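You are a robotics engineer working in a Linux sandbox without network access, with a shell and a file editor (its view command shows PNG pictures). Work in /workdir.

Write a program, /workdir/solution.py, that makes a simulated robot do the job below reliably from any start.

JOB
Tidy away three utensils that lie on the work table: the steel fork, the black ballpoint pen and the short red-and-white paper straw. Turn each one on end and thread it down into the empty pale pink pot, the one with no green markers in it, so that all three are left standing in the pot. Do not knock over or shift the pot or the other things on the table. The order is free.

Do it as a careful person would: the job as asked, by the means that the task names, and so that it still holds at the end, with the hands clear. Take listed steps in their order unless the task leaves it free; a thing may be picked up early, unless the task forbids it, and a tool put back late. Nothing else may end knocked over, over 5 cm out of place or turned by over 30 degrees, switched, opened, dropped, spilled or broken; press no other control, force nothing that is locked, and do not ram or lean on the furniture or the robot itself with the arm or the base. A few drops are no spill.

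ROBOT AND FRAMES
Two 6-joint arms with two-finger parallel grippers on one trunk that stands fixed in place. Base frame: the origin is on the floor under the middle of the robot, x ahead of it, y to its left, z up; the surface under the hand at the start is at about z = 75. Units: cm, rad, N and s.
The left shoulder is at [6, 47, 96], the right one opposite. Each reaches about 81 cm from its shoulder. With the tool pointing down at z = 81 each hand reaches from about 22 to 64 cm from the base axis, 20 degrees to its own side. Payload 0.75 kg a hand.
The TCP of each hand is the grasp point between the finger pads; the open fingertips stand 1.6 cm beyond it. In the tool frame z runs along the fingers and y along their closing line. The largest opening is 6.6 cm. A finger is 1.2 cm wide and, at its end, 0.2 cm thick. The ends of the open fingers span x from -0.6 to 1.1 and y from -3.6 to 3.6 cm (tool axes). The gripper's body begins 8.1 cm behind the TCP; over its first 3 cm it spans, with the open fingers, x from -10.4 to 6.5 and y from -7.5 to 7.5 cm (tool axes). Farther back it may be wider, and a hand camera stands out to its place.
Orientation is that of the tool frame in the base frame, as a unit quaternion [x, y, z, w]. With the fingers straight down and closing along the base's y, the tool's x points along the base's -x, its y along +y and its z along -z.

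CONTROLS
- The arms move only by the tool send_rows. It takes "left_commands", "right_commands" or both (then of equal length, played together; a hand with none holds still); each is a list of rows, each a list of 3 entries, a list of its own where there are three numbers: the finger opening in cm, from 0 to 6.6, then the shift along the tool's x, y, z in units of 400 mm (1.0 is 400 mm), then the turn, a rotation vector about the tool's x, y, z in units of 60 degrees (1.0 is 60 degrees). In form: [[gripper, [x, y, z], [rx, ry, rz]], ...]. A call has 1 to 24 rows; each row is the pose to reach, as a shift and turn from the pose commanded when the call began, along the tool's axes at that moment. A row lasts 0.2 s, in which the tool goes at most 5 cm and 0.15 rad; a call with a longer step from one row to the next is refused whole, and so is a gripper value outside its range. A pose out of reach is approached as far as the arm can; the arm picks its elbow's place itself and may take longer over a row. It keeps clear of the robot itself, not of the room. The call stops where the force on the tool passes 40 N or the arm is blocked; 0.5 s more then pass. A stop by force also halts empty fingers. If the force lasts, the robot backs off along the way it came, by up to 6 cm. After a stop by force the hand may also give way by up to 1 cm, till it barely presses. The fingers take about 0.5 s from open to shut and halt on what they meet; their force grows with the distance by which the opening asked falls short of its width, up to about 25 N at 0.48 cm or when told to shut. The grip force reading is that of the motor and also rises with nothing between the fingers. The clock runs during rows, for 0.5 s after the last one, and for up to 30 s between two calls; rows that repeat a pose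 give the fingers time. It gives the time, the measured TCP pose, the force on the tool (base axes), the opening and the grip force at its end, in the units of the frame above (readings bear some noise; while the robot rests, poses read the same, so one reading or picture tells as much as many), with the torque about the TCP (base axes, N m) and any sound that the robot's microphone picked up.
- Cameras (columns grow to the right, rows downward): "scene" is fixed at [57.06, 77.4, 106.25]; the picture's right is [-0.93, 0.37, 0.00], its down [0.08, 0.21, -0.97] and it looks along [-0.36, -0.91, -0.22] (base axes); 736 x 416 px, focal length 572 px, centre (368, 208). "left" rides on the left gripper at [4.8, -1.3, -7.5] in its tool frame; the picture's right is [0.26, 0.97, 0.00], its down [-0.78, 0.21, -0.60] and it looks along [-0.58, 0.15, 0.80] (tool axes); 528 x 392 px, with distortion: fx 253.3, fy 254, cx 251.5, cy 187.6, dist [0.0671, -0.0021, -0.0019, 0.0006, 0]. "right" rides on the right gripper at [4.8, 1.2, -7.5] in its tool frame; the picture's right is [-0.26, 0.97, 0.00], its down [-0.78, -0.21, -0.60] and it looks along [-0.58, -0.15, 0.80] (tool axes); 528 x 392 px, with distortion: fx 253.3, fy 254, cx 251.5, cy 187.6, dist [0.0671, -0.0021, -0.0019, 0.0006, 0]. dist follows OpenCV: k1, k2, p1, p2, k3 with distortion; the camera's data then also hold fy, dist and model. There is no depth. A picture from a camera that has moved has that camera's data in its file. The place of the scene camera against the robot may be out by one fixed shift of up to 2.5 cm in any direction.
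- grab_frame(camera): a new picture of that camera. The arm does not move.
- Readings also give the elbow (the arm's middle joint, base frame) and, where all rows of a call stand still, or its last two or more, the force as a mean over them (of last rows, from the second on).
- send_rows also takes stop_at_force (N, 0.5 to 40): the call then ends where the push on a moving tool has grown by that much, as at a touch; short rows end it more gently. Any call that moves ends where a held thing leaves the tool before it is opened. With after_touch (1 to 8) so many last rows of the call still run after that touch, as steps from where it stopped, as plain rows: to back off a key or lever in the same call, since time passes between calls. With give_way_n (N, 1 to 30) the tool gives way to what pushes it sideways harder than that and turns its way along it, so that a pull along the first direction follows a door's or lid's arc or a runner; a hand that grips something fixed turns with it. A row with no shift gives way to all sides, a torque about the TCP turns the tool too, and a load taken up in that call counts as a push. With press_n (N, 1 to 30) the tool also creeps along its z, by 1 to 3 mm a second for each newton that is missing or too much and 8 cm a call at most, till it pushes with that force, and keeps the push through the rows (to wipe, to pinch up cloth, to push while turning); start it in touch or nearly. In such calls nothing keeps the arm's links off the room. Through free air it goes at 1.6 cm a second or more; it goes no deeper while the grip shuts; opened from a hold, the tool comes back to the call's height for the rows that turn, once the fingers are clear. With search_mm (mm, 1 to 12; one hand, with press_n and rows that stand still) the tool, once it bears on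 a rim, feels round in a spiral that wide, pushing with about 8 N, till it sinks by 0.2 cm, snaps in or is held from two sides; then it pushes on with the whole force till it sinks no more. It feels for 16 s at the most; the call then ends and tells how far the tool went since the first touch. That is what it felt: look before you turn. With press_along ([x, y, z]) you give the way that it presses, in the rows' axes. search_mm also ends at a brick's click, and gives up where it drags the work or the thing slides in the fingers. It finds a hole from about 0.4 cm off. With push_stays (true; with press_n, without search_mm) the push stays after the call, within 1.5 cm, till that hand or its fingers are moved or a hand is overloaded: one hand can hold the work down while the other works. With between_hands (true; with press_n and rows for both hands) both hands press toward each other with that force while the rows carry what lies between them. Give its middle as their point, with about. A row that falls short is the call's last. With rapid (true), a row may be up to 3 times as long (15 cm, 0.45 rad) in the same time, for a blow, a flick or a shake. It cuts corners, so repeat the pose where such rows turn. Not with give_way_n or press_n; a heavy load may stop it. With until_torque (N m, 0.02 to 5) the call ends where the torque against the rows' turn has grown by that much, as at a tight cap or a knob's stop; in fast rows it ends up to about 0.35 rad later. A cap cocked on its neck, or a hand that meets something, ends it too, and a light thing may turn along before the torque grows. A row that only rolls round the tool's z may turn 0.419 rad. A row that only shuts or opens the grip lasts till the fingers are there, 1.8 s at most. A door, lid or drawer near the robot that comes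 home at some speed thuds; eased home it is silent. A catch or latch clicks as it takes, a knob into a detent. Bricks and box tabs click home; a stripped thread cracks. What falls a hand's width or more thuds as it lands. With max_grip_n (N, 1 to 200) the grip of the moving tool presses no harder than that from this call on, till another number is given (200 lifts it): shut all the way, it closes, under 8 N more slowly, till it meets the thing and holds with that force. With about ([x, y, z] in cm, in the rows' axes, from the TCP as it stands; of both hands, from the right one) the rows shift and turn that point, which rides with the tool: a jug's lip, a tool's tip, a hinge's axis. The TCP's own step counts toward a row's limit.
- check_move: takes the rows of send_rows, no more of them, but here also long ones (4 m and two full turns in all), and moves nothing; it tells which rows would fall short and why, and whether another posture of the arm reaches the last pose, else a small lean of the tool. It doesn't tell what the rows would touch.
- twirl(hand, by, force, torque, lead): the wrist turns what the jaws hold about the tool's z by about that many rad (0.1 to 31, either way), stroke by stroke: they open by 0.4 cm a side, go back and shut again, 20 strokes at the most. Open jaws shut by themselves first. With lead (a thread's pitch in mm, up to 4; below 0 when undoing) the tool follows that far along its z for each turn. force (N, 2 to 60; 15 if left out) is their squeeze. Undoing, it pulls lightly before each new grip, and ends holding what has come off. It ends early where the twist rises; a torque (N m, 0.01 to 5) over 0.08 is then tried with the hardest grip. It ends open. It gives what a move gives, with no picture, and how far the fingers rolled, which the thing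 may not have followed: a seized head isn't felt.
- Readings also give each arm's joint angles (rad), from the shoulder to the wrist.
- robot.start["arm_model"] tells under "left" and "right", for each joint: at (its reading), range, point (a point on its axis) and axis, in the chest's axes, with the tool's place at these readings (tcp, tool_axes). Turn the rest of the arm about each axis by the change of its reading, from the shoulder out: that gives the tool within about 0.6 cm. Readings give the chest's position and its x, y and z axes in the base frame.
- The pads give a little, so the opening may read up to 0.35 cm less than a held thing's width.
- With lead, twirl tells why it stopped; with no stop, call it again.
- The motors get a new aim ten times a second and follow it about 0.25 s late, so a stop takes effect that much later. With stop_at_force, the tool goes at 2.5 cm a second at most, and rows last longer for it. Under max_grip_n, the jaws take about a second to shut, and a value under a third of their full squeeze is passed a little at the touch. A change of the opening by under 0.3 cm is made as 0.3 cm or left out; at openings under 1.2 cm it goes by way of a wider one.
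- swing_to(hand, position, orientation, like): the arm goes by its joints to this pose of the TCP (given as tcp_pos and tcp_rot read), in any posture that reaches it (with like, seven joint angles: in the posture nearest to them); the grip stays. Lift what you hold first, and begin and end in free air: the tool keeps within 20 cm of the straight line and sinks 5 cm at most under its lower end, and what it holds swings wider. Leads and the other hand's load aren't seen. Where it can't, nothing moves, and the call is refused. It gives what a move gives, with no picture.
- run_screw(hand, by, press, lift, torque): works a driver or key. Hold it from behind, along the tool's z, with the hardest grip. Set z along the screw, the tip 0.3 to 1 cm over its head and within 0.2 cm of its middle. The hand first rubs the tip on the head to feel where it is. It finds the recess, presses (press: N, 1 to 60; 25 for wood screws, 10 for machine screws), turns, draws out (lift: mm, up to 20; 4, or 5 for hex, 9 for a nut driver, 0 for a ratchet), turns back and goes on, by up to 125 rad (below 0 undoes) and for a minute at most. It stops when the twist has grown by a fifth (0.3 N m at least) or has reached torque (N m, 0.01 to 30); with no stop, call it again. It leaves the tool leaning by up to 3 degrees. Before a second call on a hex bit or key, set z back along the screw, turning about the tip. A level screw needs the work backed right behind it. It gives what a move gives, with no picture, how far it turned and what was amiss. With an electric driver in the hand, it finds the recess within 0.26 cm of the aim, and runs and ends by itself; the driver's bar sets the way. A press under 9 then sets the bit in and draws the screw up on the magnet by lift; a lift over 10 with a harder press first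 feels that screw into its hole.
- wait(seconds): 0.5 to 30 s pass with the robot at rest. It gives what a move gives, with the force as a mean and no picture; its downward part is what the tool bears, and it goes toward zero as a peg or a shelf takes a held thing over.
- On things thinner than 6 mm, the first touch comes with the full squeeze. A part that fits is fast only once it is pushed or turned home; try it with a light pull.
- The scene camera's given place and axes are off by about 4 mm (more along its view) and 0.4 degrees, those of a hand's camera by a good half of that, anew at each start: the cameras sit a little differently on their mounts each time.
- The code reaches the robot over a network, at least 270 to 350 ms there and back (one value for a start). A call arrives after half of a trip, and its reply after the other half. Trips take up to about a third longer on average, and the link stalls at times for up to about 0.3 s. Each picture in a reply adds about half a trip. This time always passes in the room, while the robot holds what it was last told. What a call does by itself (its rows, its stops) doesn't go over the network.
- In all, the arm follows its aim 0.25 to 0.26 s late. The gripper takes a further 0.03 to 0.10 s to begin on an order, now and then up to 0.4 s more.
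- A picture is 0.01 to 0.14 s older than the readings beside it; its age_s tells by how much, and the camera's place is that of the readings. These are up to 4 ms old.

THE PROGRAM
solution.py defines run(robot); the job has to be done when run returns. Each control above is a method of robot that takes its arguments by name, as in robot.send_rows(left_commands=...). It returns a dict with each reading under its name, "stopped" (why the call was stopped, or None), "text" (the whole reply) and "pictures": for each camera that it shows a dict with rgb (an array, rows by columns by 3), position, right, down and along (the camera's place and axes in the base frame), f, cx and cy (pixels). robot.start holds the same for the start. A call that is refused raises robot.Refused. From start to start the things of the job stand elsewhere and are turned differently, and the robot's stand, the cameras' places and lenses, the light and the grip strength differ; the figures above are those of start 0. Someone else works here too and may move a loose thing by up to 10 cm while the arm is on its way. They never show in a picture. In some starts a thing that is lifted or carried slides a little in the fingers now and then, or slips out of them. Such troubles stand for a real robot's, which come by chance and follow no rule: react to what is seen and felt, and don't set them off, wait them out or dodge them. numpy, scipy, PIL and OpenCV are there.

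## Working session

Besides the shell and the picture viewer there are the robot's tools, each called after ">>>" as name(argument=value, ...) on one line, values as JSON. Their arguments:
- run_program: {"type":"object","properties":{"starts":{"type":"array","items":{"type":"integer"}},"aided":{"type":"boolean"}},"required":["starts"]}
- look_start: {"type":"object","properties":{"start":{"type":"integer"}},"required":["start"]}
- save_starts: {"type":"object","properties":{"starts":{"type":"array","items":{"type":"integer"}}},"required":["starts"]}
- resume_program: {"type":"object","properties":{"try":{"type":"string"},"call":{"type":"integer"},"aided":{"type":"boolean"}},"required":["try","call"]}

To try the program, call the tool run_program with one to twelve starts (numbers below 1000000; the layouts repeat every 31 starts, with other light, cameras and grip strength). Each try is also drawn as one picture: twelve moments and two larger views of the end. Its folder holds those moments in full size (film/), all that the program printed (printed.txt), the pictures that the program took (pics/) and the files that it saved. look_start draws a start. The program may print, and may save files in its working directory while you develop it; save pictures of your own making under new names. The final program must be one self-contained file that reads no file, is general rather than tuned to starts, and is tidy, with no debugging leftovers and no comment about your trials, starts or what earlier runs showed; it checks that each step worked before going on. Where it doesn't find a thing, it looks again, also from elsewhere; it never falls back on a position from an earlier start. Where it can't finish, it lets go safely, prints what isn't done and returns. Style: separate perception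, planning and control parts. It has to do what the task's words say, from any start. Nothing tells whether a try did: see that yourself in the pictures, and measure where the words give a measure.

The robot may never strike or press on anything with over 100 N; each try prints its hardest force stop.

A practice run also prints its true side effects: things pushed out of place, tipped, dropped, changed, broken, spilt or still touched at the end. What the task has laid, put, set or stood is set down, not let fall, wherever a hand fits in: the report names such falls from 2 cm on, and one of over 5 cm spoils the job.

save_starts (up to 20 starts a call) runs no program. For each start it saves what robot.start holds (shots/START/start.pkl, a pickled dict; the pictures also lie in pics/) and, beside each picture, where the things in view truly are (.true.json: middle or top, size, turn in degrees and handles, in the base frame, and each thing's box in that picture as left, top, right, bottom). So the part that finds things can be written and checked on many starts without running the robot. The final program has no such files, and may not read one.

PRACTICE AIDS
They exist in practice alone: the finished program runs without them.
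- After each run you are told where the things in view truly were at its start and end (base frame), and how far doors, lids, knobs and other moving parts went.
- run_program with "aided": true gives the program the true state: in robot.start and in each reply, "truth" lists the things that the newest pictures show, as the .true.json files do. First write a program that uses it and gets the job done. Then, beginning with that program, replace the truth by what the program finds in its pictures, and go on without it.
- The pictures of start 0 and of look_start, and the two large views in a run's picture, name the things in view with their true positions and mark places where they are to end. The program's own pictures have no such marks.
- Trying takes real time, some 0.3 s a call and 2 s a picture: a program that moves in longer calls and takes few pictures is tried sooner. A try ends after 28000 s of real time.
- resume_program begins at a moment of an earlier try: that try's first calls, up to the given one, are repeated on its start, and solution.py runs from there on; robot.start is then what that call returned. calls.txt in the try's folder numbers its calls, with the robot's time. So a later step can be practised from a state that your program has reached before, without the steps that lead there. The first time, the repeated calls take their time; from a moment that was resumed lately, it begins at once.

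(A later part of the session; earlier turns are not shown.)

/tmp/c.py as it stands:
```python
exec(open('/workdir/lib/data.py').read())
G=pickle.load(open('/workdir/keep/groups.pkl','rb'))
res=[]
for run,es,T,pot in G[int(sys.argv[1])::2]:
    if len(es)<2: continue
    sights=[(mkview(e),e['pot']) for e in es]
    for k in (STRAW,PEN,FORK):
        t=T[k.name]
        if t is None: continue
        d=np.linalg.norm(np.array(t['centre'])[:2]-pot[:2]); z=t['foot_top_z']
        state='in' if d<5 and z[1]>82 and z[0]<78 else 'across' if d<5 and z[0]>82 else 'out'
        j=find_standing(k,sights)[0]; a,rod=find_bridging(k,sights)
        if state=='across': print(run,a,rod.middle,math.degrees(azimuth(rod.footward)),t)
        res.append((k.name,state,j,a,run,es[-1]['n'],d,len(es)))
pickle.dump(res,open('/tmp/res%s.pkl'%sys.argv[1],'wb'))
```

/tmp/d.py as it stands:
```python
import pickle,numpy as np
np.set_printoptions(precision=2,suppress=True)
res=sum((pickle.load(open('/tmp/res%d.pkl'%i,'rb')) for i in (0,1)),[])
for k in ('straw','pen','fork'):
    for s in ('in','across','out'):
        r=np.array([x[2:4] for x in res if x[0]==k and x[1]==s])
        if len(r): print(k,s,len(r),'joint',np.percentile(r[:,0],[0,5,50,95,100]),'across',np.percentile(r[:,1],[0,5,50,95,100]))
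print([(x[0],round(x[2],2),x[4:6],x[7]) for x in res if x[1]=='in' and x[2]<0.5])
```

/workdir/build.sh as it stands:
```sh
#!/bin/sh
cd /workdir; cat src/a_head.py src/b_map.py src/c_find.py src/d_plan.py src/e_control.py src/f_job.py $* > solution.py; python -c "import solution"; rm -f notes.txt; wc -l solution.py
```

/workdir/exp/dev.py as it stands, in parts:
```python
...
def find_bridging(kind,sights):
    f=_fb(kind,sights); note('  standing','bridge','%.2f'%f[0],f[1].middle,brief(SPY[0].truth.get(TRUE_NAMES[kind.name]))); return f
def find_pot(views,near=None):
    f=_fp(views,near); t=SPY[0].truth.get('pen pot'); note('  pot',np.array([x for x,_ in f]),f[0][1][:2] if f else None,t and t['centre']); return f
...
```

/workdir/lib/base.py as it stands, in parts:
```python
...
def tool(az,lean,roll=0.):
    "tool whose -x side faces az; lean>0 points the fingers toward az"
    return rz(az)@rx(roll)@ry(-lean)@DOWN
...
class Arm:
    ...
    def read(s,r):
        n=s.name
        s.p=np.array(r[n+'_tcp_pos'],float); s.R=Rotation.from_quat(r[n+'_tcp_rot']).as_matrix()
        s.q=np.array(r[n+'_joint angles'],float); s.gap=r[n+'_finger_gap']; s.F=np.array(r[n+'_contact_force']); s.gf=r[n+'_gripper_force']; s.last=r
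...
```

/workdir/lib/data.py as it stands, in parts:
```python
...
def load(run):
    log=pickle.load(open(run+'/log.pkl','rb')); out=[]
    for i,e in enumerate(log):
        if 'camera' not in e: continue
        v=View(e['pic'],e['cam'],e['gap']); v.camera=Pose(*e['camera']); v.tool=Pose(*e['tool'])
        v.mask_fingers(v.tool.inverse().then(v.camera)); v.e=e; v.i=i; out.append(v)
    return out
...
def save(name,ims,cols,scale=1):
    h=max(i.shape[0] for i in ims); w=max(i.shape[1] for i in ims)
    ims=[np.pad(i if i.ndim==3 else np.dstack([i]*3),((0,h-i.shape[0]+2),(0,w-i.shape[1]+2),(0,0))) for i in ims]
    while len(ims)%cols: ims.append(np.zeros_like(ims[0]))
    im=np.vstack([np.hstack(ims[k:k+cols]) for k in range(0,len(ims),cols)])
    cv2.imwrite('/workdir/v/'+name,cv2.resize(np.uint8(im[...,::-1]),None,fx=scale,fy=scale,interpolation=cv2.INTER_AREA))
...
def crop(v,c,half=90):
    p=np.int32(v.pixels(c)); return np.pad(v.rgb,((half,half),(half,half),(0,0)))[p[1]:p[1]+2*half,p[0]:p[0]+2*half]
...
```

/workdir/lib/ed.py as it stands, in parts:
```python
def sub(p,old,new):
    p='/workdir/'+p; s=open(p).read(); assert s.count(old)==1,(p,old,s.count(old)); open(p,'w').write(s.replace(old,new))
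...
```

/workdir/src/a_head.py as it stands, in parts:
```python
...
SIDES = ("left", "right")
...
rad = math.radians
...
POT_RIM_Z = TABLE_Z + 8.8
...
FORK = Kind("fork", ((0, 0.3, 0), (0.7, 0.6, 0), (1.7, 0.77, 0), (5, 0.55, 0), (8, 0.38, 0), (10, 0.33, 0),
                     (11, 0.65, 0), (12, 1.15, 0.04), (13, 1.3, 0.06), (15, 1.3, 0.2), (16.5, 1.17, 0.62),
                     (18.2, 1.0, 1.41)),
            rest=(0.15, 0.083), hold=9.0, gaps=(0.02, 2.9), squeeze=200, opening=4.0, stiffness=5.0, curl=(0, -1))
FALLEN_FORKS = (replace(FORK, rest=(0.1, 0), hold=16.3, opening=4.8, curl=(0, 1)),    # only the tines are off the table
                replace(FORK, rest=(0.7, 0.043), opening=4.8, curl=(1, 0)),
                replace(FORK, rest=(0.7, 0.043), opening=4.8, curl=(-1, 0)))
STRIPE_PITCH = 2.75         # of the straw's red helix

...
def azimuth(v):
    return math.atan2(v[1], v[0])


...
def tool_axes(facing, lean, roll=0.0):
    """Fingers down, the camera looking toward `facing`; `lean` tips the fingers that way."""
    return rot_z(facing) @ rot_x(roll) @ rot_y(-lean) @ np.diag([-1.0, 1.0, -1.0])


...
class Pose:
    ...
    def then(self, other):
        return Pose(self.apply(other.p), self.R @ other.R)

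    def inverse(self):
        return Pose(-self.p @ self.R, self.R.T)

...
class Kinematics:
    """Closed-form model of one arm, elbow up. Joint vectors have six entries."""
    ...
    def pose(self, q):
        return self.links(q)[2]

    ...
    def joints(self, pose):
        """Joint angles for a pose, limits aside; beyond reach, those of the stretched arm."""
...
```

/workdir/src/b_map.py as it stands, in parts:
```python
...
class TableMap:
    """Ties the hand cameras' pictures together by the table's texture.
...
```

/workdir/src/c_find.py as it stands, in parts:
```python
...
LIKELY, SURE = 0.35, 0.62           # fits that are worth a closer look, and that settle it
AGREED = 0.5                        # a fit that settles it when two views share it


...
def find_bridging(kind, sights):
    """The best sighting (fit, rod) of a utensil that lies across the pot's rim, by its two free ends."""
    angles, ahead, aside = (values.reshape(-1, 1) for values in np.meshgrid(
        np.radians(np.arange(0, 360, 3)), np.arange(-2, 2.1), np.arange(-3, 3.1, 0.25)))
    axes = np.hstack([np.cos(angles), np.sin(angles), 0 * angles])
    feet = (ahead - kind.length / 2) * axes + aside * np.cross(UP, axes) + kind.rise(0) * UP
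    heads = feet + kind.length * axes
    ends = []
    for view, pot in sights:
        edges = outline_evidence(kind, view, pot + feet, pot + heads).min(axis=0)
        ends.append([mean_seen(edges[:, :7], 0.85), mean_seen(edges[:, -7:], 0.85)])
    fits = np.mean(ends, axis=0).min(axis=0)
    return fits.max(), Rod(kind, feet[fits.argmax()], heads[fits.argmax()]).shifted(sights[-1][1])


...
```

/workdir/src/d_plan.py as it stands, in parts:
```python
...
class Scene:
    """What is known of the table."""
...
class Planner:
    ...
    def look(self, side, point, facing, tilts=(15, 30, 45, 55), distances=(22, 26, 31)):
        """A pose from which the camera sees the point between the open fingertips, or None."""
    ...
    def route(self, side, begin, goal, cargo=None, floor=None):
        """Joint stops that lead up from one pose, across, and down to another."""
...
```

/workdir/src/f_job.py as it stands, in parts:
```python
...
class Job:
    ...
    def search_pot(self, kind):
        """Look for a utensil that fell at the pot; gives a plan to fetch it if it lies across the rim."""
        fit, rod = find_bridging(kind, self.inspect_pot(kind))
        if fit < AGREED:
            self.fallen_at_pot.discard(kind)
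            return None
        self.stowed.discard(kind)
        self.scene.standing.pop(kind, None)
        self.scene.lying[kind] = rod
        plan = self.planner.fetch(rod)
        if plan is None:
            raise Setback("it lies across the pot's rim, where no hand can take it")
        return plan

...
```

```bash
cd /workdir && python lib/summ.py 024 | cut -c1-900; grep -n -B12 -A6 "STOPPED stopped" runs/024_start101/notes.txt | cut -c1-200 | head -80
```

```text
== 024_start100 layout 7 | pen: laid across / fork: laid across / All three stand in the pot.
   Ls0.86 Lp0.99 Lf0.8 P1. P1. Ls1.02 
    40 grasp straw left lean 30 cost 4.2 p1.15 z0.09 g0.66 t1/-0(-0.4) t55/55(-0.4) P0.92 ins44 t74/74(-0.3) P0.98 P0.97 Ss1.02 Lp0.85 
    67 grasp pen left lean 40 cost 1.7 p0.82 z-0.11 g0.69 t1/1(-0.4) t65/65(+0.0) P0.98 ins40 << 86 STOPPED lay across 6.395178749108404>> t1/0(-0.3) P0.92 P0.93 Ss1.12 Sp1.00 Sb0.72 
    98 grasp pen left lean 30 cost 9.7 z-0.83 g0.77 t30/1(+0.3) t60/55(-0.7) P0.97 ins44 t75/74(-0.9) P0.96 P0.95 Ss1.00 Sp1.00 Lf0.9 
   128 grasp fork left lean 40 cost 4.6 p0.83 z-0.17 <<143 MOVED record card [54.8, 1.4, 75.1] [54.8, 1.0, 75.0]>> g0.73 t7/5(-0.2) t65/69(-0.4) P0.95 ins35 <<148 STOPPED lay across 13.789201445623513>> t91/4(-1.0) P0.86 P0.8 Ss1.08 Sp0.99 Sf0.48 P0.82 Ss1.13 Sp1.00 Sf0.48 Sb0.38 Lf0.72 Lu0.68 Le0.64 Le0.58 Lf0.71 Lu0.7 Le0.64 Le0.6 Lf0.67 Lu0.65 Le0.6 Le0.49 Lf0.73 Lu0.76 Le0.58 Le0.63 P0.86 P0.81 Ss1.07 Sp0.99 Sf0.50
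== 024_start101 layout 8 | pen: laid across / fork: laid across / fork: the left arm was stopped: stopped in row 19 (left hand): the force on the tool passed its limit at 40 N (the readings are from after the stop); the commanded pose is now the measured one / fork: the left arm was stopped: stopped in row 4 (left hand): the force on the tool passed its limit at 40 N (the readings are from after the stop); the commanded pose is now the measured one / fork: it was not found where a hand can take it / fork: it was not found where a hand can take it / fork: it was not found where a hand can take it / fork: it was not found where a hand can take it / fork: it was not found where a hand can take it / fork: it was not found where a hand can take it / fork: it was not found where a hand can take it / Not seen standing in the pot: fork.
   Ls1.05 Lp0.93 Lf0.61 P0.77 P1. Ls1.07 
    42 grasp straw right lean 35 cost 7.6 p1.07 z-0.05 g0.66 t4/-0(-0.2) t61/60(-0.1) P0.97 ins39 t75/74(+0.0) P0.98 P0.98 Ss0.71 Lp0.92 
    79 grasp pen left lean 35 cost 4.0 p0.94 z0.05 g0.68 t2/1(-0.6) t58/60(-0.3) P0.97 ins39 << 96 STOPPED lay across 6.494805232869253>> t2/0(-0.5) P0.89 P0.91 Ss0.82 Sp0.99 Sb0.96 
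   110 grasp pen left lean 40 cost 10.3 z-0.81 g0.72 t30/0(+0.1) t68/65(+0.0) P0.98 ins40 t81/80(+0.0) P0.96 P0.9 Ss0.85 Sp0.85 Lf0.88 
   140 grasp fork right lean 40 cost 8.2 p0.84 z-0.18 <<157 MOVED record card [54.8, -8.6, 75.1] [54.8, -8.1, 75.1]>> g0.75 t1/4(-0.2) t66/70(-0.4) P0.98 ins35 <<161 STOPPED lay across 13.767591097304535>> t90/5(-2.1) P0.81 P0.81 Ss0.70 Sp0.72 Sf0.45 P0.77 Ss0.69 Sp0.85 Sf0.45 P0.81 Ss0.73 Sp0.86 Sf0.46 Sb0.48 Lf0.52 Lu0.51 Le0.4 Le0.39 Lf0.78 Lu0.78 Le0.64 Le0.62 Lf0.37 Lu0.36 Le- Le- <<189 send_rows STOPPED stopped in row 19 (left hand): the force on the tool passed its limit at 40 N (the readings are from after the stop); the commanded pose is now the measured one>> Lf0.51 Lu0.55 Le0.46 Le0.46 P0.49 P0.84 <<226 send_rows STOPPED stopped in row 4 (left hand): the force on the tool passed its limit at 40 N (the readings are from after the stop); the commanded pose is now the measured one>> Lf0.56 Lu0.52 Le0.63 Le0.61 P0.73 P0.83 P0.8 P0.81 Ss0.68 Sp0.77 Sf0.45 P0.77 Ss0.69 Sp0.85 Sf0.45
== 024_start102 layout 9 | pen: laid across / fork: the right arm was stopped: stopped in row 4 (right hand): the held thing left the tool; the commanded pose is now the measured one / All three stand in the pot.
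   Ls0.72 Lp0.9 Lf0.65 P1. P0.99 Ls0.95 
    40 grasp straw left lean 35 cost 4.2 p0.67 z0.27 g0.65 t0/-2(-0.8) t63/60(-0.3) P0.95 ins39 t77/74(-0.1) P0.98 P0.96 Ss0.72 Lp0.98 
    72 grasp pen left lean 35 cost 1.1 p0.95 z-0.15 g0.68 t0/0(-0.4) t61/60(-0.3) P0.99 ins39 << 93 STOPPED lay across 6.141919681716564>> t2/-0(-1.1) P0.94 P0.94 Ss0.57 Sp0.60 Sb0.56 
   104 grasp pen left lean 40 cost 8.2 z-0.77 g0.75 t4/-1(+0.4) t65/65(+1.0) P0.99 ins40 t80/80(+0.9) P0.96 P0.93 Ss0.68 Sp0.80 Lf0.89 
   135 grasp fork right lean 35 cost 7.1 p0.77 z-0.06 g0.78 t3/4(-0.7) <<155 send_rows STOPPED stopped in row 4 (right hand): the held thing left the tool; the commanded pose is now the measured one>> t0/5(-9.2) Lf0.87 Lu0.88 Le0.66 Le0.67 
   161 grasp fork (0, 1) right lean 20 cost 10.1 p0.69 z-0.03 g2.44 t1/1(-0.3) t45/47(-0.3) P0.96 ins52 t72/74(-0.1) P0.95 P0.95 Ss0.30 Sp0.38 Sf0.74 P0.92 Ss0.44 Sp0.40 Sf0.75
== 024_start104 layout 11 | pen: laid across / All three stand in the pot.
   Ls0.82 Lp0.95 Lf0.79 P0.99 P1. Ls0.97 
    40 grasp straw left lean 30 cost 4.2 p0.83 z0.46 g0.68 t0/-0(-0.7) t55/55(+0.0) P0.92 ins44 t74/74(+0.1) P0.95 P0.91 Ss0.89 Lp0.98 
    66 grasp pen left lean 40 cost 9.1 p0.97 z0.05 g0.75 t39/-1(-1.0) t72/65(-0.2) P0.97 ins40 << 84 STOPPED lay across 11.550464200967369>> t38/0(-0.7) P0.95 P0.95 Ss0.90 Sp0.77 Sb0.77 
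    95 grasp pen left lean 35 cost 20.4 z-0.37 g0.66 t64/0(-0.3) t75/60(+0.1) P1. ins45 t83/80(+0.0) P0.9 P0.85 Ss0.68 Sp0.95 Lf0.92 
   125 grasp fork right lean 35 cost 9.8 p0.82 z-0.27 g0.75 t0/5(+0.2) t60/65(+0.0) P0.96 ins40 <<146 STOPPED lay across inf>> t60/65(+0.0) P0.95 ins40 t75/80(-0.1) P0.95 P0.88 Ss0.69 Sp0.89 Sf0.47 P0.89 Ss0.84 Sp0.89 Sf0.86
73-182   lying fork [0.52 0.49 0.37] [24.69 -3.87] [25.9, 1.9, 83.7]
74-182   lying up [0.51 0.47 0.44] [24.38 -2.32] [25.9, 1.9, 83.7]
75-182   lying edge [0.4  0.38] [29.71 -0.  ] [25.9, 1.9, 83.7]
76-182   lying edge [0.39 0.37 0.36] [30.01  0.13] [25.9, 1.9, 83.7]
77-185   lying fork [0.78 0.74 0.49] [35.27 13.6 ] [25.9, 1.9, 83.7]
78-185   lying up [0.78 0.73 0.57] [35.02 13.7 ] [25.9, 1.9, 83.7]
79-185   lying edge [0.64 0.41 0.38] [34.75 13.27] [25.9, 1.9, 83.7]
80-185   lying edge [0.62 0.45 0.44] [34.79 13.38] [25.9, 1.9, 83.7]
81-188   lying fork [0.37] [44.39 19.41] [25.9, 1.9, 83.7]
82-188   lying up [0.36 0.36] [44.62 17.91] [25.9, 1.9, 83.7]
83-188   lying edge [] None [25.9, 1.9, 83.7]
84-188   lying edge [] None [25.9, 1.9, 83.7]
85:189 send_rows STOPPED stopped in row 19 (left hand): the force on the tool passed its limit at 40 N (the readings are from after the stop); the commanded pose is now the measured one
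86-222   lying fork [0.51 0.51 0.49] [71.66 51.51] [25.9, 1.9, 83.7]
87-222   lying up [0.55 0.48 0.46] [72.1  51.06] [25.9, 1.9, 83.7]
88-222   lying edge [0.46 0.43 0.4 ] [70.15  1.98] [25.9, 1.9, 83.7]
89-222   lying edge [0.46 0.42 0.41] [70.13  2.25] [25.9, 1.9, 83.7]
90-222   pot [0.49 0.48 0.46] [69.89 15.74] [24.3, 2.6, 79.4]
91-225   pot [0.84 0.44 0.4 ] [23.48  3.04] [24.3, 2.6, 79.4]
92:226 send_rows STOPPED stopped in row 4 (left hand): the force on the tool passed its limit at 40 N (the readings are from after the stop); the commanded pose is now the measured one
93-259   lying fork [0.56 0.46 0.46] [71.4  51.15] [25.9, 1.9, 83.7]
94-259   lying up [0.52 0.52 0.47] [72.28 51.14] [25.9, 1.9, 83.7]
95-259   lying edge [0.63 0.62 0.49] [42.45 50.12] [25.9, 1.9, 83.7]
96-259   lying edge [0.61 0.6  0.56] [69.62 -0.  ] [25.9, 1.9, 83.7]
97-259   pot [0.73 0.58 0.48] [23.51  3.02] [24.3, 2.6, 79.4]
98-262   pot [0.83 0.43 0.4 ] [23.49  2.99] [24.3, 2.6, 79.4]
```

View /workdir/runs/024_start101/film.png

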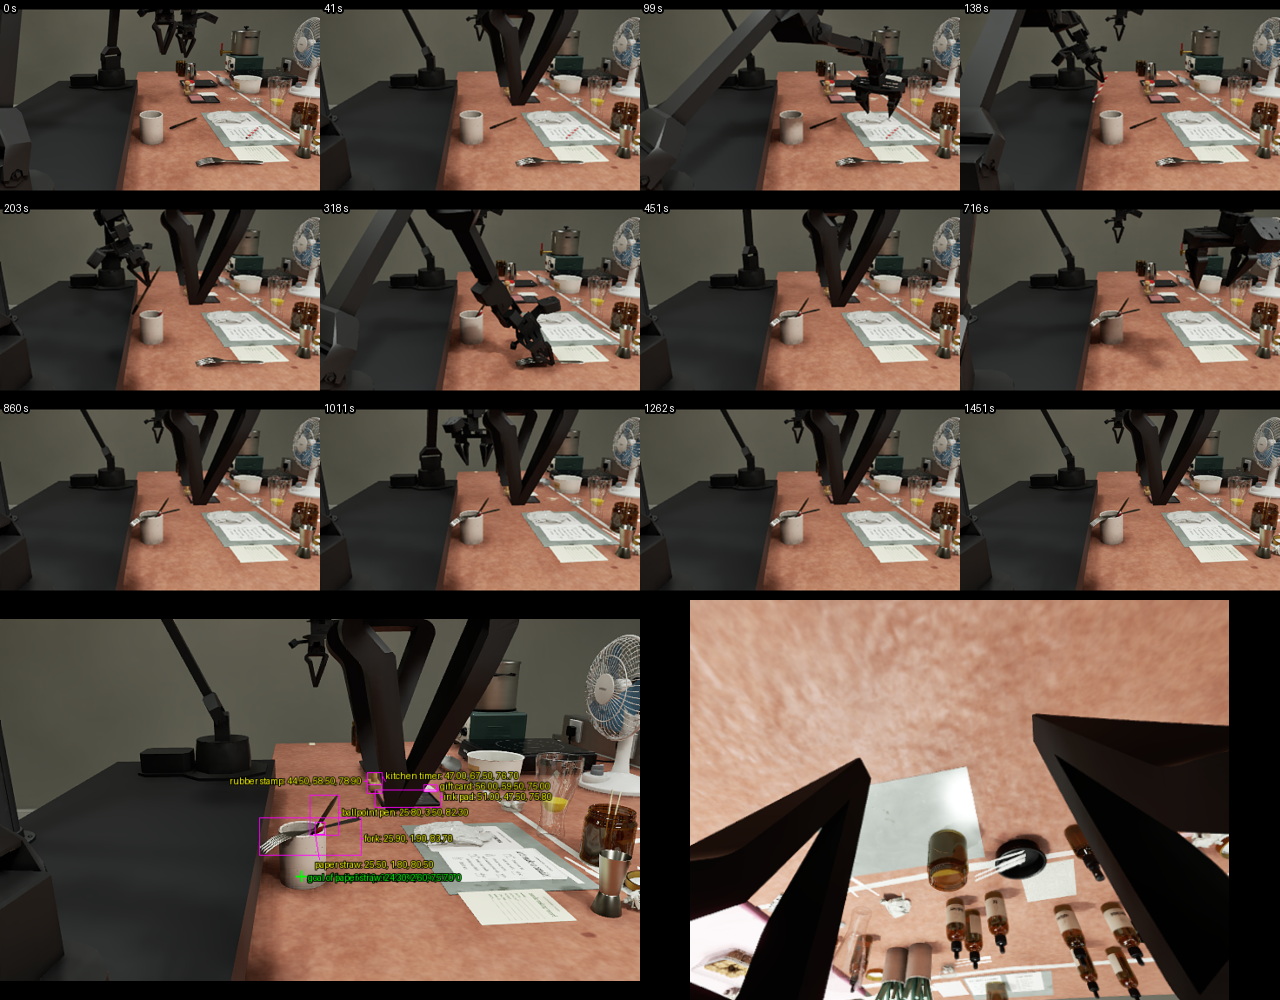

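```bash
cd /workdir && ls runs/024_start101 | head; grep -nE "^ *(18[6-9]|19[0-2]|22[2-9])\b" runs/024_start101/calls.txt | cut -c1-330; cat > /tmp/a.py <<'E'
exec(open('/workdir/lib/data.py').read())
ims=[]
for s in (100,101):
    run=glob.glob('/workdir/runs/024_*start%d'%s)[0]
    vs=[v for v in load(run) if v.e.get('tag')=='inspect' and v.e['n']>148 and v.e['n']<180]
    print([v.e['n'] for v in vs], vs[-1].e['truth']['fork'])
    ims+=[crop(v,np.array(v.e['truth']['pen pot']['centre'])+[0,0,6],140) for v in vs][:4]
save('a.png',ims,4)
for v in load(run):
    if 180<v.e['n']<230: print(v.e['n'],v.side,v.tool.p,v.tool.R[:,2],v.tool.R[:,0])
E
python /tmp/a.py
```

```text
calls.txt
film
film.png
log.pkl
notes.txt
pics
printed.txt
solution.py
start.pkl
186:186 413.3 s send_rows
187:187 418.0 s send_rows
188:188 418.3 s grab_frame
189:189 426.5 s send_rows
190:190 427.7 s send_rows
191:191 428.8 s swing_to
192:192 433.6 s send_rows
222:222 495.6 s grab_frame
223:223 512.6 s send_rows
224:224 517.6 s send_rows
225:225 518.0 s grab_frame
226:226 520.5 s send_rows
227:227 521.9 s send_rows
228:228 522.9 s swing_to
229:229 526.7 s send_rows
[160, 162, 176] {'name': 'fork', 'centre': [35.1, 18.0, 83.7], 'size': [18.2, 2.6, 1.5], 'yaw': 2.0, 'tilt': 6, 'foot_top_z': [82.1, 85.3]}
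[174, 176, 179] {'name': 'fork', 'centre': [25.9, 1.9, 83.7], 'size': [18.2, 2.6, 1.5], 'yaw': 30.0, 'tilt': 6, 'foot_top_z': [82.0, 85.5]}
182 left [21.62  5.04 91.81] [-0.06  0.15 -0.99] [-0.38  0.91  0.16]
185 right [22.38 -5.22 88.16] [-0.05 -0.13 -0.99] [-0.39 -0.91  0.14]
188 left [31.78  9.8  88.09] [-0.14 -0.09 -0.99] [-0.81 -0.56  0.16]
193 left [ 37.28  48.9  104.19] [-0.25  0.01 -0.97] [-0.97  0.    0.25]
195 left [ 37.29  28.85 103.95] [-0.34  0.   -0.94] [-0.94  0.    0.34]
197 left [ 37.16   9.67 102.87] [-0.17  0.   -0.99] [-0.99 -0.    0.17]
199 left [ 49.15  14.92 101.03] [ 0.08 -0.03 -1.  ] [-0.94  0.33 -0.09]
201 left [ 51.12  28.83 100.04] [ 0.    0.18 -0.98] [-0.    0.98  0.18]
203 left [ 47.01  37.02 102.19] [ 0.5   0.09 -0.86] [0.85 0.15 0.51]
206 left [49.13 31.05 99.98] [-0.05 -0.25 -0.97] [-0.17 -0.95  0.26]
209 right [ 37.1  -49.44 103.66] [-0.27 -0.   -0.96] [-0.96  0.01  0.27]
211 right [ 37.22 -29.28 103.71] [-0.35  0.   -0.94] [-0.94  0.    0.35]
213 right [ 37.28 -10.15 102.74] [-0.18  0.01 -0.98] [-0.98  0.    0.18]
215 right [ 49.37 -15.3  100.52] [ 0.08  0.03 -1.  ] [-0.94 -0.34 -0.08]
217 right [ 51.34 -29.37  99.54] [-0.01 -0.17 -0.98] [-0.01 -0.98  0.17]
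219 right [ 47.38 -37.54 101.66] [ 0.49 -0.09 -0.87] [ 0.86 -0.15  0.49]
222 right [ 49.38 -31.19  99.6 ] [-0.05  0.26 -0.96] [-0.16  0.95  0.27]
225 left [22.73  0.96 96.3 ] [-0.16  0.37 -0.91] [-0.34  0.85  0.4 ]
```

View /workdir/v/a.png

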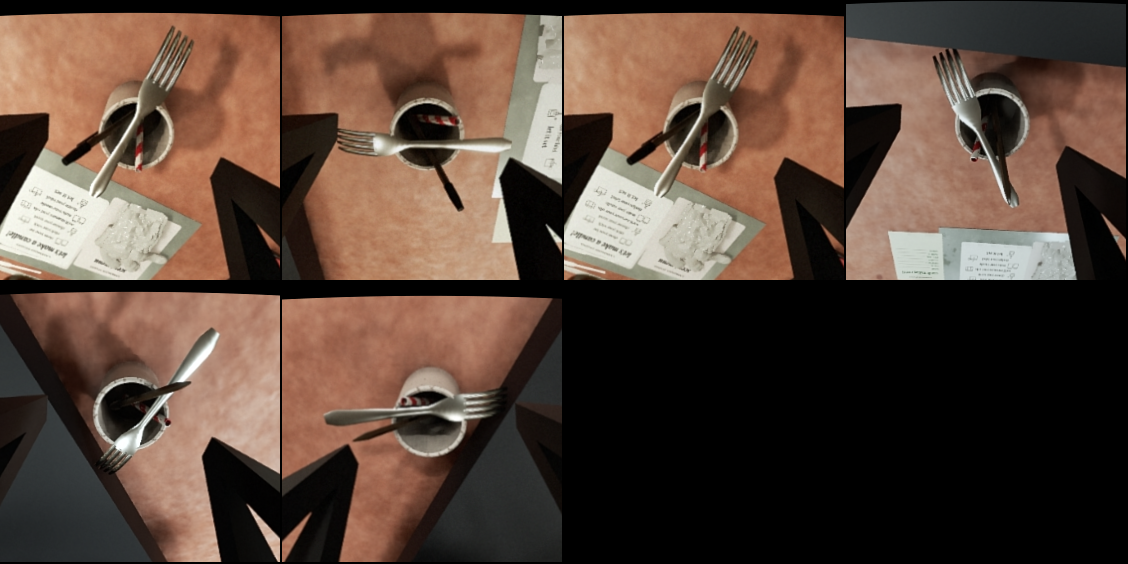

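```bash
cd /workdir && cat > /tmp/a.py <<'E'
exec(open('/workdir/lib/data.py').read())
exec(open('/workdir/src/d_plan.py').read())
run=glob.glob('/workdir/runs/024_*start101')[0]
start=pickle.load(open(run+'/start.pkl','rb'))
arms={s:Kinematics(start,s) for s in SIDES}; table=TableMap(start,arms)
print(arms['left'].low,arms['left'].high)
V={v.e['n']:v for v in load(run)}
scene=Scene(pot=np.array([23.5,3,POT_RIM_Z])); pl=Planner(table,scene)
for n,goal in ((188,Pose(np.array([37,49,104.]),tool_axes(0,rad(-15)))),(225,pl.look('left',np.array([71.6,51.5,75.2]),0.0))):
    v=V[n]; q=arms['left'].joints(v.reported.then(table.mounts['left'].inverse())); print(n,'q',q)
    for s in pl.route('left',arms['left'].pose(q),goal): print('   ',s,arms['left'].pose(s).p)
E
python /tmp/a.py; sed -n 80,100p runs/024_start101/notes.txt | cut -c1-120 | grep -v lying
```

```text
[-3.05 -1.82  0.03 -3.05  0.15 -3.05] [3.05 1.22 3.11 3.05 2.2  3.05]
188 q [0.86 0.43 1.58 0.31 1.08 1.3 ]
    [0.86 0.41 1.56 0.3  1.12 1.32] [32.16  8.27 90.32]
    [0.86 0.39 1.54 0.29 1.16 1.33] [32.16  8.27 91.85]
    [0.86 0.37 1.51 0.29 1.2  1.35] [32.16  8.27 93.37]
    [0.86 0.36 1.48 0.28 1.24 1.36] [32.16  8.27 94.9 ]
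    [-0.06  0.01  1.65 -0.01  1.74 -0.06] [ 37.  49. 104.]
    [-0.06  0.01  1.65 -0.01  1.74 -0.06] [ 37.  49. 104.]
    [-0.06  0.01  1.65 -0.01  1.74 -0.06] [ 37.  49. 104.]
    [-0.06  0.01  1.65 -0.01  1.74 -0.06] [ 37.  49. 104.]
    [-0.06  0.01  1.65 -0.01  1.74 -0.06] [ 37.  49. 104.]
225 q [ 1.19  0.9   0.51  0.14  2.07 -0.07]
    [ 1.19  0.87  0.56  0.13  2.05 -0.08] [22.36 -0.09 96.32]
    [ 1.19  0.85  0.6   0.13  2.03 -0.08] [22.27  0.14 96.32]
    [ 1.19  0.83  0.64  0.13  2.02 -0.08] [22.17  0.37 96.32]
    [ 1.19  0.81  0.67  0.13  2.   -0.09] [22.08  0.6  96.32]
    [-0.05  0.78  0.74  0.01  1.52 -0.05] [63.32 49.82 94.68]
    [-0.05  0.83  0.72  0.01  1.49 -0.05] [64.07 49.86 92.81]
    [-0.05  0.87  0.69  0.01  1.47 -0.05] [64.82 49.9  90.94]
    [-0.05  0.93  0.65  0.01  1.46 -0.05] [65.57 49.93 89.07]
    [-0.05  0.99  0.6   0.01  1.45 -0.05] [66.32 49.97 87.2 ]
189 send_rows STOPPED stopped in row 19 (left hand): the force on the tool passed its limit at 40 N (the readings are fr
222   pot [0.49 0.48 0.46] [69.89 15.74] [24.3, 2.6, 79.4]
225   pot [0.84 0.44 0.4 ] [23.48  3.04] [24.3, 2.6, 79.4]
226 send_rows STOPPED stopped in row 4 (left hand): the force on the tool passed its limit at 40 N (the readings are fro
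259   pot [0.73 0.58 0.48] [23.51  3.02] [24.3, 2.6, 79.4]
262   pot [0.83 0.43 0.4 ] [23.49  2.99] [24.3, 2.6, 79.4]
264   pot [0.8  0.41 0.37] [23.44  3.07] [24.3, 2.6, 79.4]
266   pot [0.81 0.49 0.39] [23.52  3.02] [24.3, 2.6, 79.4]
```

```bash
cd /workdir && cat > /tmp/a.py <<'E'
exec(open('/workdir/lib/data.py').read())
for s in (100,101):
    run=glob.glob('/workdir/runs/024_*start%d'%s)[0]
    vs=[v for v in load(run) if v.e.get('tag')=='inspect' and v.e['n']>148 and v.e['n']<180][:3]
    pot=np.array(vs[0].e['truth']['pen pot']['centre'],float); pot[2]=POT_RIM_Z
    sights=[(v,find_pot([v],pot)[0][1]) for v in vs]
    print(vs[-1].e['truth']['fork'])
    for k in (FORK,replace(FORK,rest=(1.45,-0.11)),replace(FORK,rest=(1.0,-0.06)),FALLEN_FORKS[0]):
        f,rod=find_bridging(k,sights); print(k.rest,'%.2f'%f,rod.middle,'%.0f'%math.degrees(azimuth(rod.footward)))
E
python /tmp/a.py
```

```text
{'name': 'fork', 'centre': [35.1, 18.0, 83.7], 'size': [18.2, 2.6, 1.5], 'yaw': 2.0, 'tilt': 6, 'foot_top_z': [82.1, 85.3]}
(0.15, 0.083) 0.49 [35.   17.64 83.95] 3
(1.45, -0.11) 0.44 [33.96 17.69 85.25] 0
(1.0, -0.06) 0.43 [34.96 17.69 84.8 ] 0
(0.1, 0) 0.45 [35.96 17.69 83.9 ] 0
{'name': 'fork', 'centre': [25.9, 1.9, 83.7], 'size': [18.2, 2.6, 1.5], 'yaw': 30.0, 'tilt': 6, 'foot_top_z': [82.0, 85.5]}
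(0.15, 0.083) 0.52 [24.98  2.62 83.95] 30
(1.45, -0.11) 0.57 [25.11  2.4  85.25] 30
(1.0, -0.06) 0.77 [25.11  2.4  84.8 ] 30
(0.1, 0) 0.64 [25.11  2.4  83.9 ] 30
```

```bash
cd /workdir && cat > /tmp/ed3.py <<'E'
exec(open('/workdir/lib/ed.py').read())
sub('src/a_head.py','''STRIPE_PITCH = ''','''FORK_ON_RIM = replace(FORK, rest=(0.9, -0.05))
STRIPE_PITCH = ''')
sub('src/c_find.py','''    angles, ahead, aside = (''','''    kind = FORK_ON_RIM if kind == FORK else kind
    angles, ahead, aside = (''')
sub('src/c_find.py','''AGREED = 0.5                        # a fit that settles it when two views share it
''','''STANDING, BRIDGING = 0.5, 0.42      # fits, shared by two views, that settle it for a utensil at the pot
''')
s=open('/workdir/src/f_job.py').read().replace('if fit < AGREED','if fit < BRIDGING').replace('AGREED','STANDING'); open('/workdir/src/f_job.py','w').write(s)
E
python /tmp/ed3.py; sed -i 's/for k in (STRAW,PEN,FORK):/for k in (FORK,):/' /tmp/c.py; export OMP_NUM_THREADS=1; (python /tmp/c.py 0 & python /tmp/c.py 1; wait); python /tmp/d.py; sed -i 's/for k in (FORK,replace.*/for k in (FORK,):/' /tmp/a.py; python /tmp/a.py; ./build.sh exp/dev.py exp/rim.py
```

```text
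fork in 39 joint [0.39 0.47 0.64 0.86 0.89] across [0.01 0.02 0.08 0.27 0.34]
fork out 75 joint [0.15 0.22 0.31 0.36 0.47] across [0.01 0.02 0.05 0.12 0.15]
[('fork', np.float64(0.5), ('015_start79', 297), 2), ('fork', np.float64(0.47), ('023_start94', 228), 2), ('fork', np.float64(0.47), ('015_start82', 137), 2), ('fork', np.float64(0.39), ('023_start95', 195), 4)]
{'name': 'fork', 'centre': [35.1, 18.0, 83.7], 'size': [18.2, 2.6, 1.5], 'yaw': 2.0, 'tilt': 6, 'foot_top_z': [82.1, 85.3]}
(0.15, 0.083) 0.45 [34.96 17.69 84.7 ] 0
{'name': 'fork', 'centre': [25.9, 1.9, 83.7], 'size': [18.2, 2.6, 1.5], 'yaw': 30.0, 'tilt': 6, 'foot_top_z': [82.0, 85.5]}
(0.15, 0.083) 0.78 [25.11  2.4  84.7 ] 30
1888 solution.py
```

>>> run_program(starts=[100,101,105,106], aided=true)

```text
start 100: the program ran to its end; ended at 564 s after 268 calls; force stops 0; side effects: none; picture: runs/025_start100/film.png
truly, at the start (base frame, cm): fork middle [45.1, -3.5, 75.8], turned 0.0 degrees; pot top [35.6, 18.8, 75.7], turned -18.0 degrees; ballpoint pen middle [22.7, 29.8, 75.4], turned -125.0 degrees; paper straw middle [63.3, 14.9, 75.6], turned 124.0 degrees; used glove middle [54.1, 29.8, 76.4]; pen pot middle [35.6, 18.8, 79.4], turned -18.0 degrees; scent menu middle [57.0, 29.7, 75.1], turned -88.0 degrees; metal sheet middle [58.3, 22.4, 75.0], turned -89.0 degrees; ink pad middle [51.0, 57.5, 75.8], turned -90.0 degrees; scent menu middle [59.0, 17.0, 75.1], turned -91.0 degrees; instruction card middle [58.5, 16.3, 75.2], turned -90.0 degrees; record card middle [54.8, 1.4, 75.1], turned -88.0 degrees; mixing glass middle [74.1, 29.6, 83.2], turned -90.0 degrees; rubber stamp middle [44.5, 68.5, 78.9], turned -90.0 degrees; putty lump middle [74.5, 47.2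, 75.9], turned 16.0 degrees; putty lump middle [73.5, 49.4, 75.8], turned -34.0 degrees
truly, at the end (base frame, cm): fork middle [37.1, 20.9, 82.9], turned -126.0 degrees; pot top [35.6, 18.8, 75.7], turned -18.0 degrees; ballpoint pen middle [35.3, 16.7, 82.5], turned 121.0 degrees; paper straw middle [35.9, 17.1, 80.9], turned -3.0 degrees; rubber stamp middle [44.5, 68.5, 78.9], turned -90.0 degrees; ink pad middle [51.0, 57.5, 75.8], turned -90.0 degrees; pen pot middle [35.6, 18.8, 79.4], turned -18.0 degrees; dial middle [47.0, 77.5, 79.8], turned to 0.0 degrees (shut 0.0, open 355.0); metal sheet middle [57.9, -58.8, 75.1], turned -93.0 degrees; kitchen timer middle [47.0, 77.5, 76.7], turned -90.0 degrees; used glove middle [54.2, 29.7, 76.4]
truly, parts that move: dial turns from 0 (shut) to 355 (open) degrees: 0 at the start, 0 to 0 on the way, 0 at the end; spray button slides from 0 (shut) to 4 (open) mm: -0 at the start, -0 to -0 on the way, -0 at the end
pen: laid across
fork: laid across
fork: it is not seen standing in the pot
All three stand in the pot.

start 101: the program ran to its end; ended at 688 s after 289 calls; force stops 1, the hardest at 40 N; side effects: fork is still touched; picture: runs/025_start101/film.png
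truly, at the start (base frame, cm): fork middle [45.1, -13.5, 75.8], turned 0.0 degrees; pot top [24.3, 2.6, 75.7], turned 100.0 degrees; ballpoint pen middle [37.0, 16.1, 75.4], turned 41.0 degrees; paper straw middle [58.7, 4.9, 75.6], turned 48.0 degrees; pen pot middle [24.3, 2.6, 79.4], turned 100.0 degrees; used glove middle [54.1, 19.8, 76.4]; scent menu middle [57.0, 19.7, 75.1], turned -88.0 degrees; metal sheet middle [58.3, 12.4, 75.0], turned -89.0 degrees; instruction card middle [58.5, 6.3, 75.2], turned -90.0 degrees; scent menu middle [59.0, 7.0, 75.1], turned -91.0 degrees; ink pad middle [51.0, 47.5, 75.8], turned -90.0 degrees; record card middle [54.8, -8.6, 75.1], turned -88.0 degrees; mixing glass middle [74.1, 19.6, 83.2], turned -90.0 degrees; scent strip middle [68.2, 4.1, 75.2], turned 95.0 degrees; rubber stamp middle [44.5, 58.5, 78.9], turned -90.0 degrees
truly, at the end (base frame, cm): fork middle [25.6, 2.9, 84.0], turned 0.0 degrees; pot top [24.3, 2.6, 75.7], turned 100.0 degrees; ballpoint pen middle [25.3, 4.2, 82.4], turned 31.0 degrees; paper straw middle [25.3, 2.3, 80.4], turned 173.0 degrees; rubber stamp middle [44.5, 58.5, 78.9], turned -90.0 degrees; ink pad middle [51.0, 47.5, 75.8], turned -90.0 degrees; gift card middle [56.0, 59.5, 75.0], turned -86.0 degrees
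truly, parts that move: dial turns from 0 (shut) to 355 (open) degrees: 0 at the start, 0 to 0 on the way, 0 at the end; kitchen scale tare button slides from 0 (shut) to 2 (open) mm: -0 at the start, -0 to -0 on the way, -0 at the end; spray button slides from 0 (shut) to 4 (open) mm: -0 at the start, -0 to -0 on the way, -0 at the end
pen: laid across
fork: laid across
fork: it was not found where a hand can take it
fork: it was not found where a hand can take it
fork: the left arm was stopped: stopped in row 1 (left hand): the force on the tool passed its limit at 40 N (the readings are from after the stop); the commanded pose is now the measured one
All three stand in the pot.

start 105: the program ran to its end; ended at 752 s after 327 calls; force stops 0; side effects: none; picture: runs/025_start105/film.png
truly, at the start (base frame, cm): fork middle [45.1, -13.5, 75.8], turned 0.0 degrees; pot top [32.2, 5.8, 75.7], turned -48.0 degrees; ballpoint pen middle [36.1, 24.3, 75.4], turned 72.0 degrees; paper straw middle [59.5, 6.4, 75.6], turned -35.0 degrees; pen pot middle [32.2, 5.8, 79.4], turned -48.0 degrees; used glove middle [54.1, 19.8, 76.4]; scent menu middle [57.0, 19.7, 75.1], turned -88.0 degrees; metal sheet middle [58.3, 12.4, 75.0], turned -89.0 degrees; instruction card middle [58.5, 6.3, 75.2], turned -90.0 degrees; scent menu middle [59.0, 7.0, 75.1], turned -91.0 degrees; ink pad middle [51.0, 47.5, 75.8], turned -90.0 degrees; record card middle [54.8, -8.6, 75.1], turned -88.0 degrees; mixing glass middle [74.1, 19.6, 83.2], turned -90.0 degrees; scent strip middle [68.2, 4.1, 75.2], turned 95.0 degrees; wick middle [77.0, 7.1, 81.8], turned -90.0 degrees
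truly, at the end (base frame, cm): fork middle [32.9, 9.3, 83.1], turned -175.0 degrees; pot top [30.3, 9.9, 75.7], turned -48.0 degrees; ballpoint pen middle [31.7, 11.0, 82.3], turned 13.0 degrees; paper straw middle [30.6, 11.7, 80.7], turned -111.0 degrees; rubber stamp middle [44.5, 58.5, 78.9], turned -90.0 degrees; dial middle [47.0, 67.5, 79.8], turned to 0.0 degrees (shut 0.0, open 355.0); ink pad middle [51.0, 47.5, 75.8], turned -90.0 degrees; kitchen timer middle [47.0, 67.5, 76.7], turned -90.0 degrees; gift card middle [56.0, 59.5, 75.0], turned -86.0 degrees
truly, parts that move: dial turns from 0 (shut) to 355 (open) degrees: 0 at the start, 0 to 0 on the way, 0 at the end; spray button slides from 0 (shut) to 4 (open) mm: -0 at the start, -0 to -0 on the way, -0 at the end
pen: laid across
fork: laid across
fork: it lies across the pot's rim, where no hand can take it
fork: it lies across the pot's rim, where no hand can take it
fork: it lies across the pot's rim, where no hand can take it
fork: it lies across the pot's rim, where no hand can take it
fork: it lies across the pot's rim, where no hand can take it
fork: it lies across the pot's rim, where no hand can take it
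fork: it seems to have been moved
All three stand in the pot.

start 106: the program ran to its end; ended at 477 s after 232 calls; force stops 0; side effects: none; picture: runs/025_start106/film.png
truly, at the start (base frame, cm): fork middle [45.1, -3.5, 75.8], turned 0.0 degrees; pot top [27.7, 6.7, 75.7], turned 100.0 degrees; ballpoint pen middle [39.0, 36.0, 75.4], turned -69.0 degrees; paper straw middle [56.3, 15.0, 75.6], turned -176.0 degrees; pen pot middle [27.7, 6.7, 79.4], turned 100.0 degrees; record card middle [54.8, 1.4, 75.1], turned -88.0 degrees; used glove middle [54.1, 29.8, 76.4]; ink pad middle [51.0, 57.5, 75.8], turned -90.0 degrees; scent menu middle [57.0, 29.7, 75.1], turned -88.0 degrees; rubber stamp middle [44.5, 68.5, 78.9], turned -90.0 degrees; jigger middle [67.3, -0.3, 79.3], turned -90.0 degrees; spray button middle [67.5, -24.4, 85.4], slid to -0.0 (shut 0.0, open 0.4); instruction card middle [58.5, 16.3, 75.2], turned -90.0 degrees; metal sheet middle [58.3, 22.4, 75.0], turned -89.0 degrees; scent menu middle [59.0, 17.0, 75.1], turned -91.0 degrees; spray head middle [67.5, -24.4, 80.1], turned -50.0 degrees
truly, at the end (base frame, cm): fork middle [27.2, 4.2, 82.9], turned 88.0 degrees; pot top [27.7, 6.7, 75.7], turned 100.0 degrees; ballpoint pen middle [29.4, 5.9, 82.4], turned 6.0 degrees; paper straw middle [28.2, 4.9, 80.3], turned 8.0 degrees; rubber stamp middle [44.5, 68.5, 78.9], turned -90.0 degrees; ink pad middle [51.0, 57.5, 75.8], turned -90.0 degrees; dial middle [47.0, 77.5, 79.8], turned to 0.0 degrees (shut 0.0, open 355.0); kitchen timer middle [47.0, 77.5, 76.7], turned -90.0 degrees; used glove middle [54.2, 29.8, 76.4]; metal sheet middle [57.9, -58.8, 75.1], turned -93.0 degrees
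truly, parts that move: spray button slides from 0 (shut) to 4 (open) mm: -0 at the start, -0 to -0 on the way, -0 at the end; dial turns from 0 (shut) to 355 (open) degrees: 0 at the start, 0 to 0 on the way, 0 at the end
pen: laid across
fork: the left arm was stopped: stopped in row 6 (left hand): the held thing left the tool; the commanded pose is now the measured one
fork: it seems to have been moved
fork: the right arm was stopped: stopped in row 5 (right hand): the held thing left the tool; the commanded pose is now the measured one
All three stand in the pot.
```

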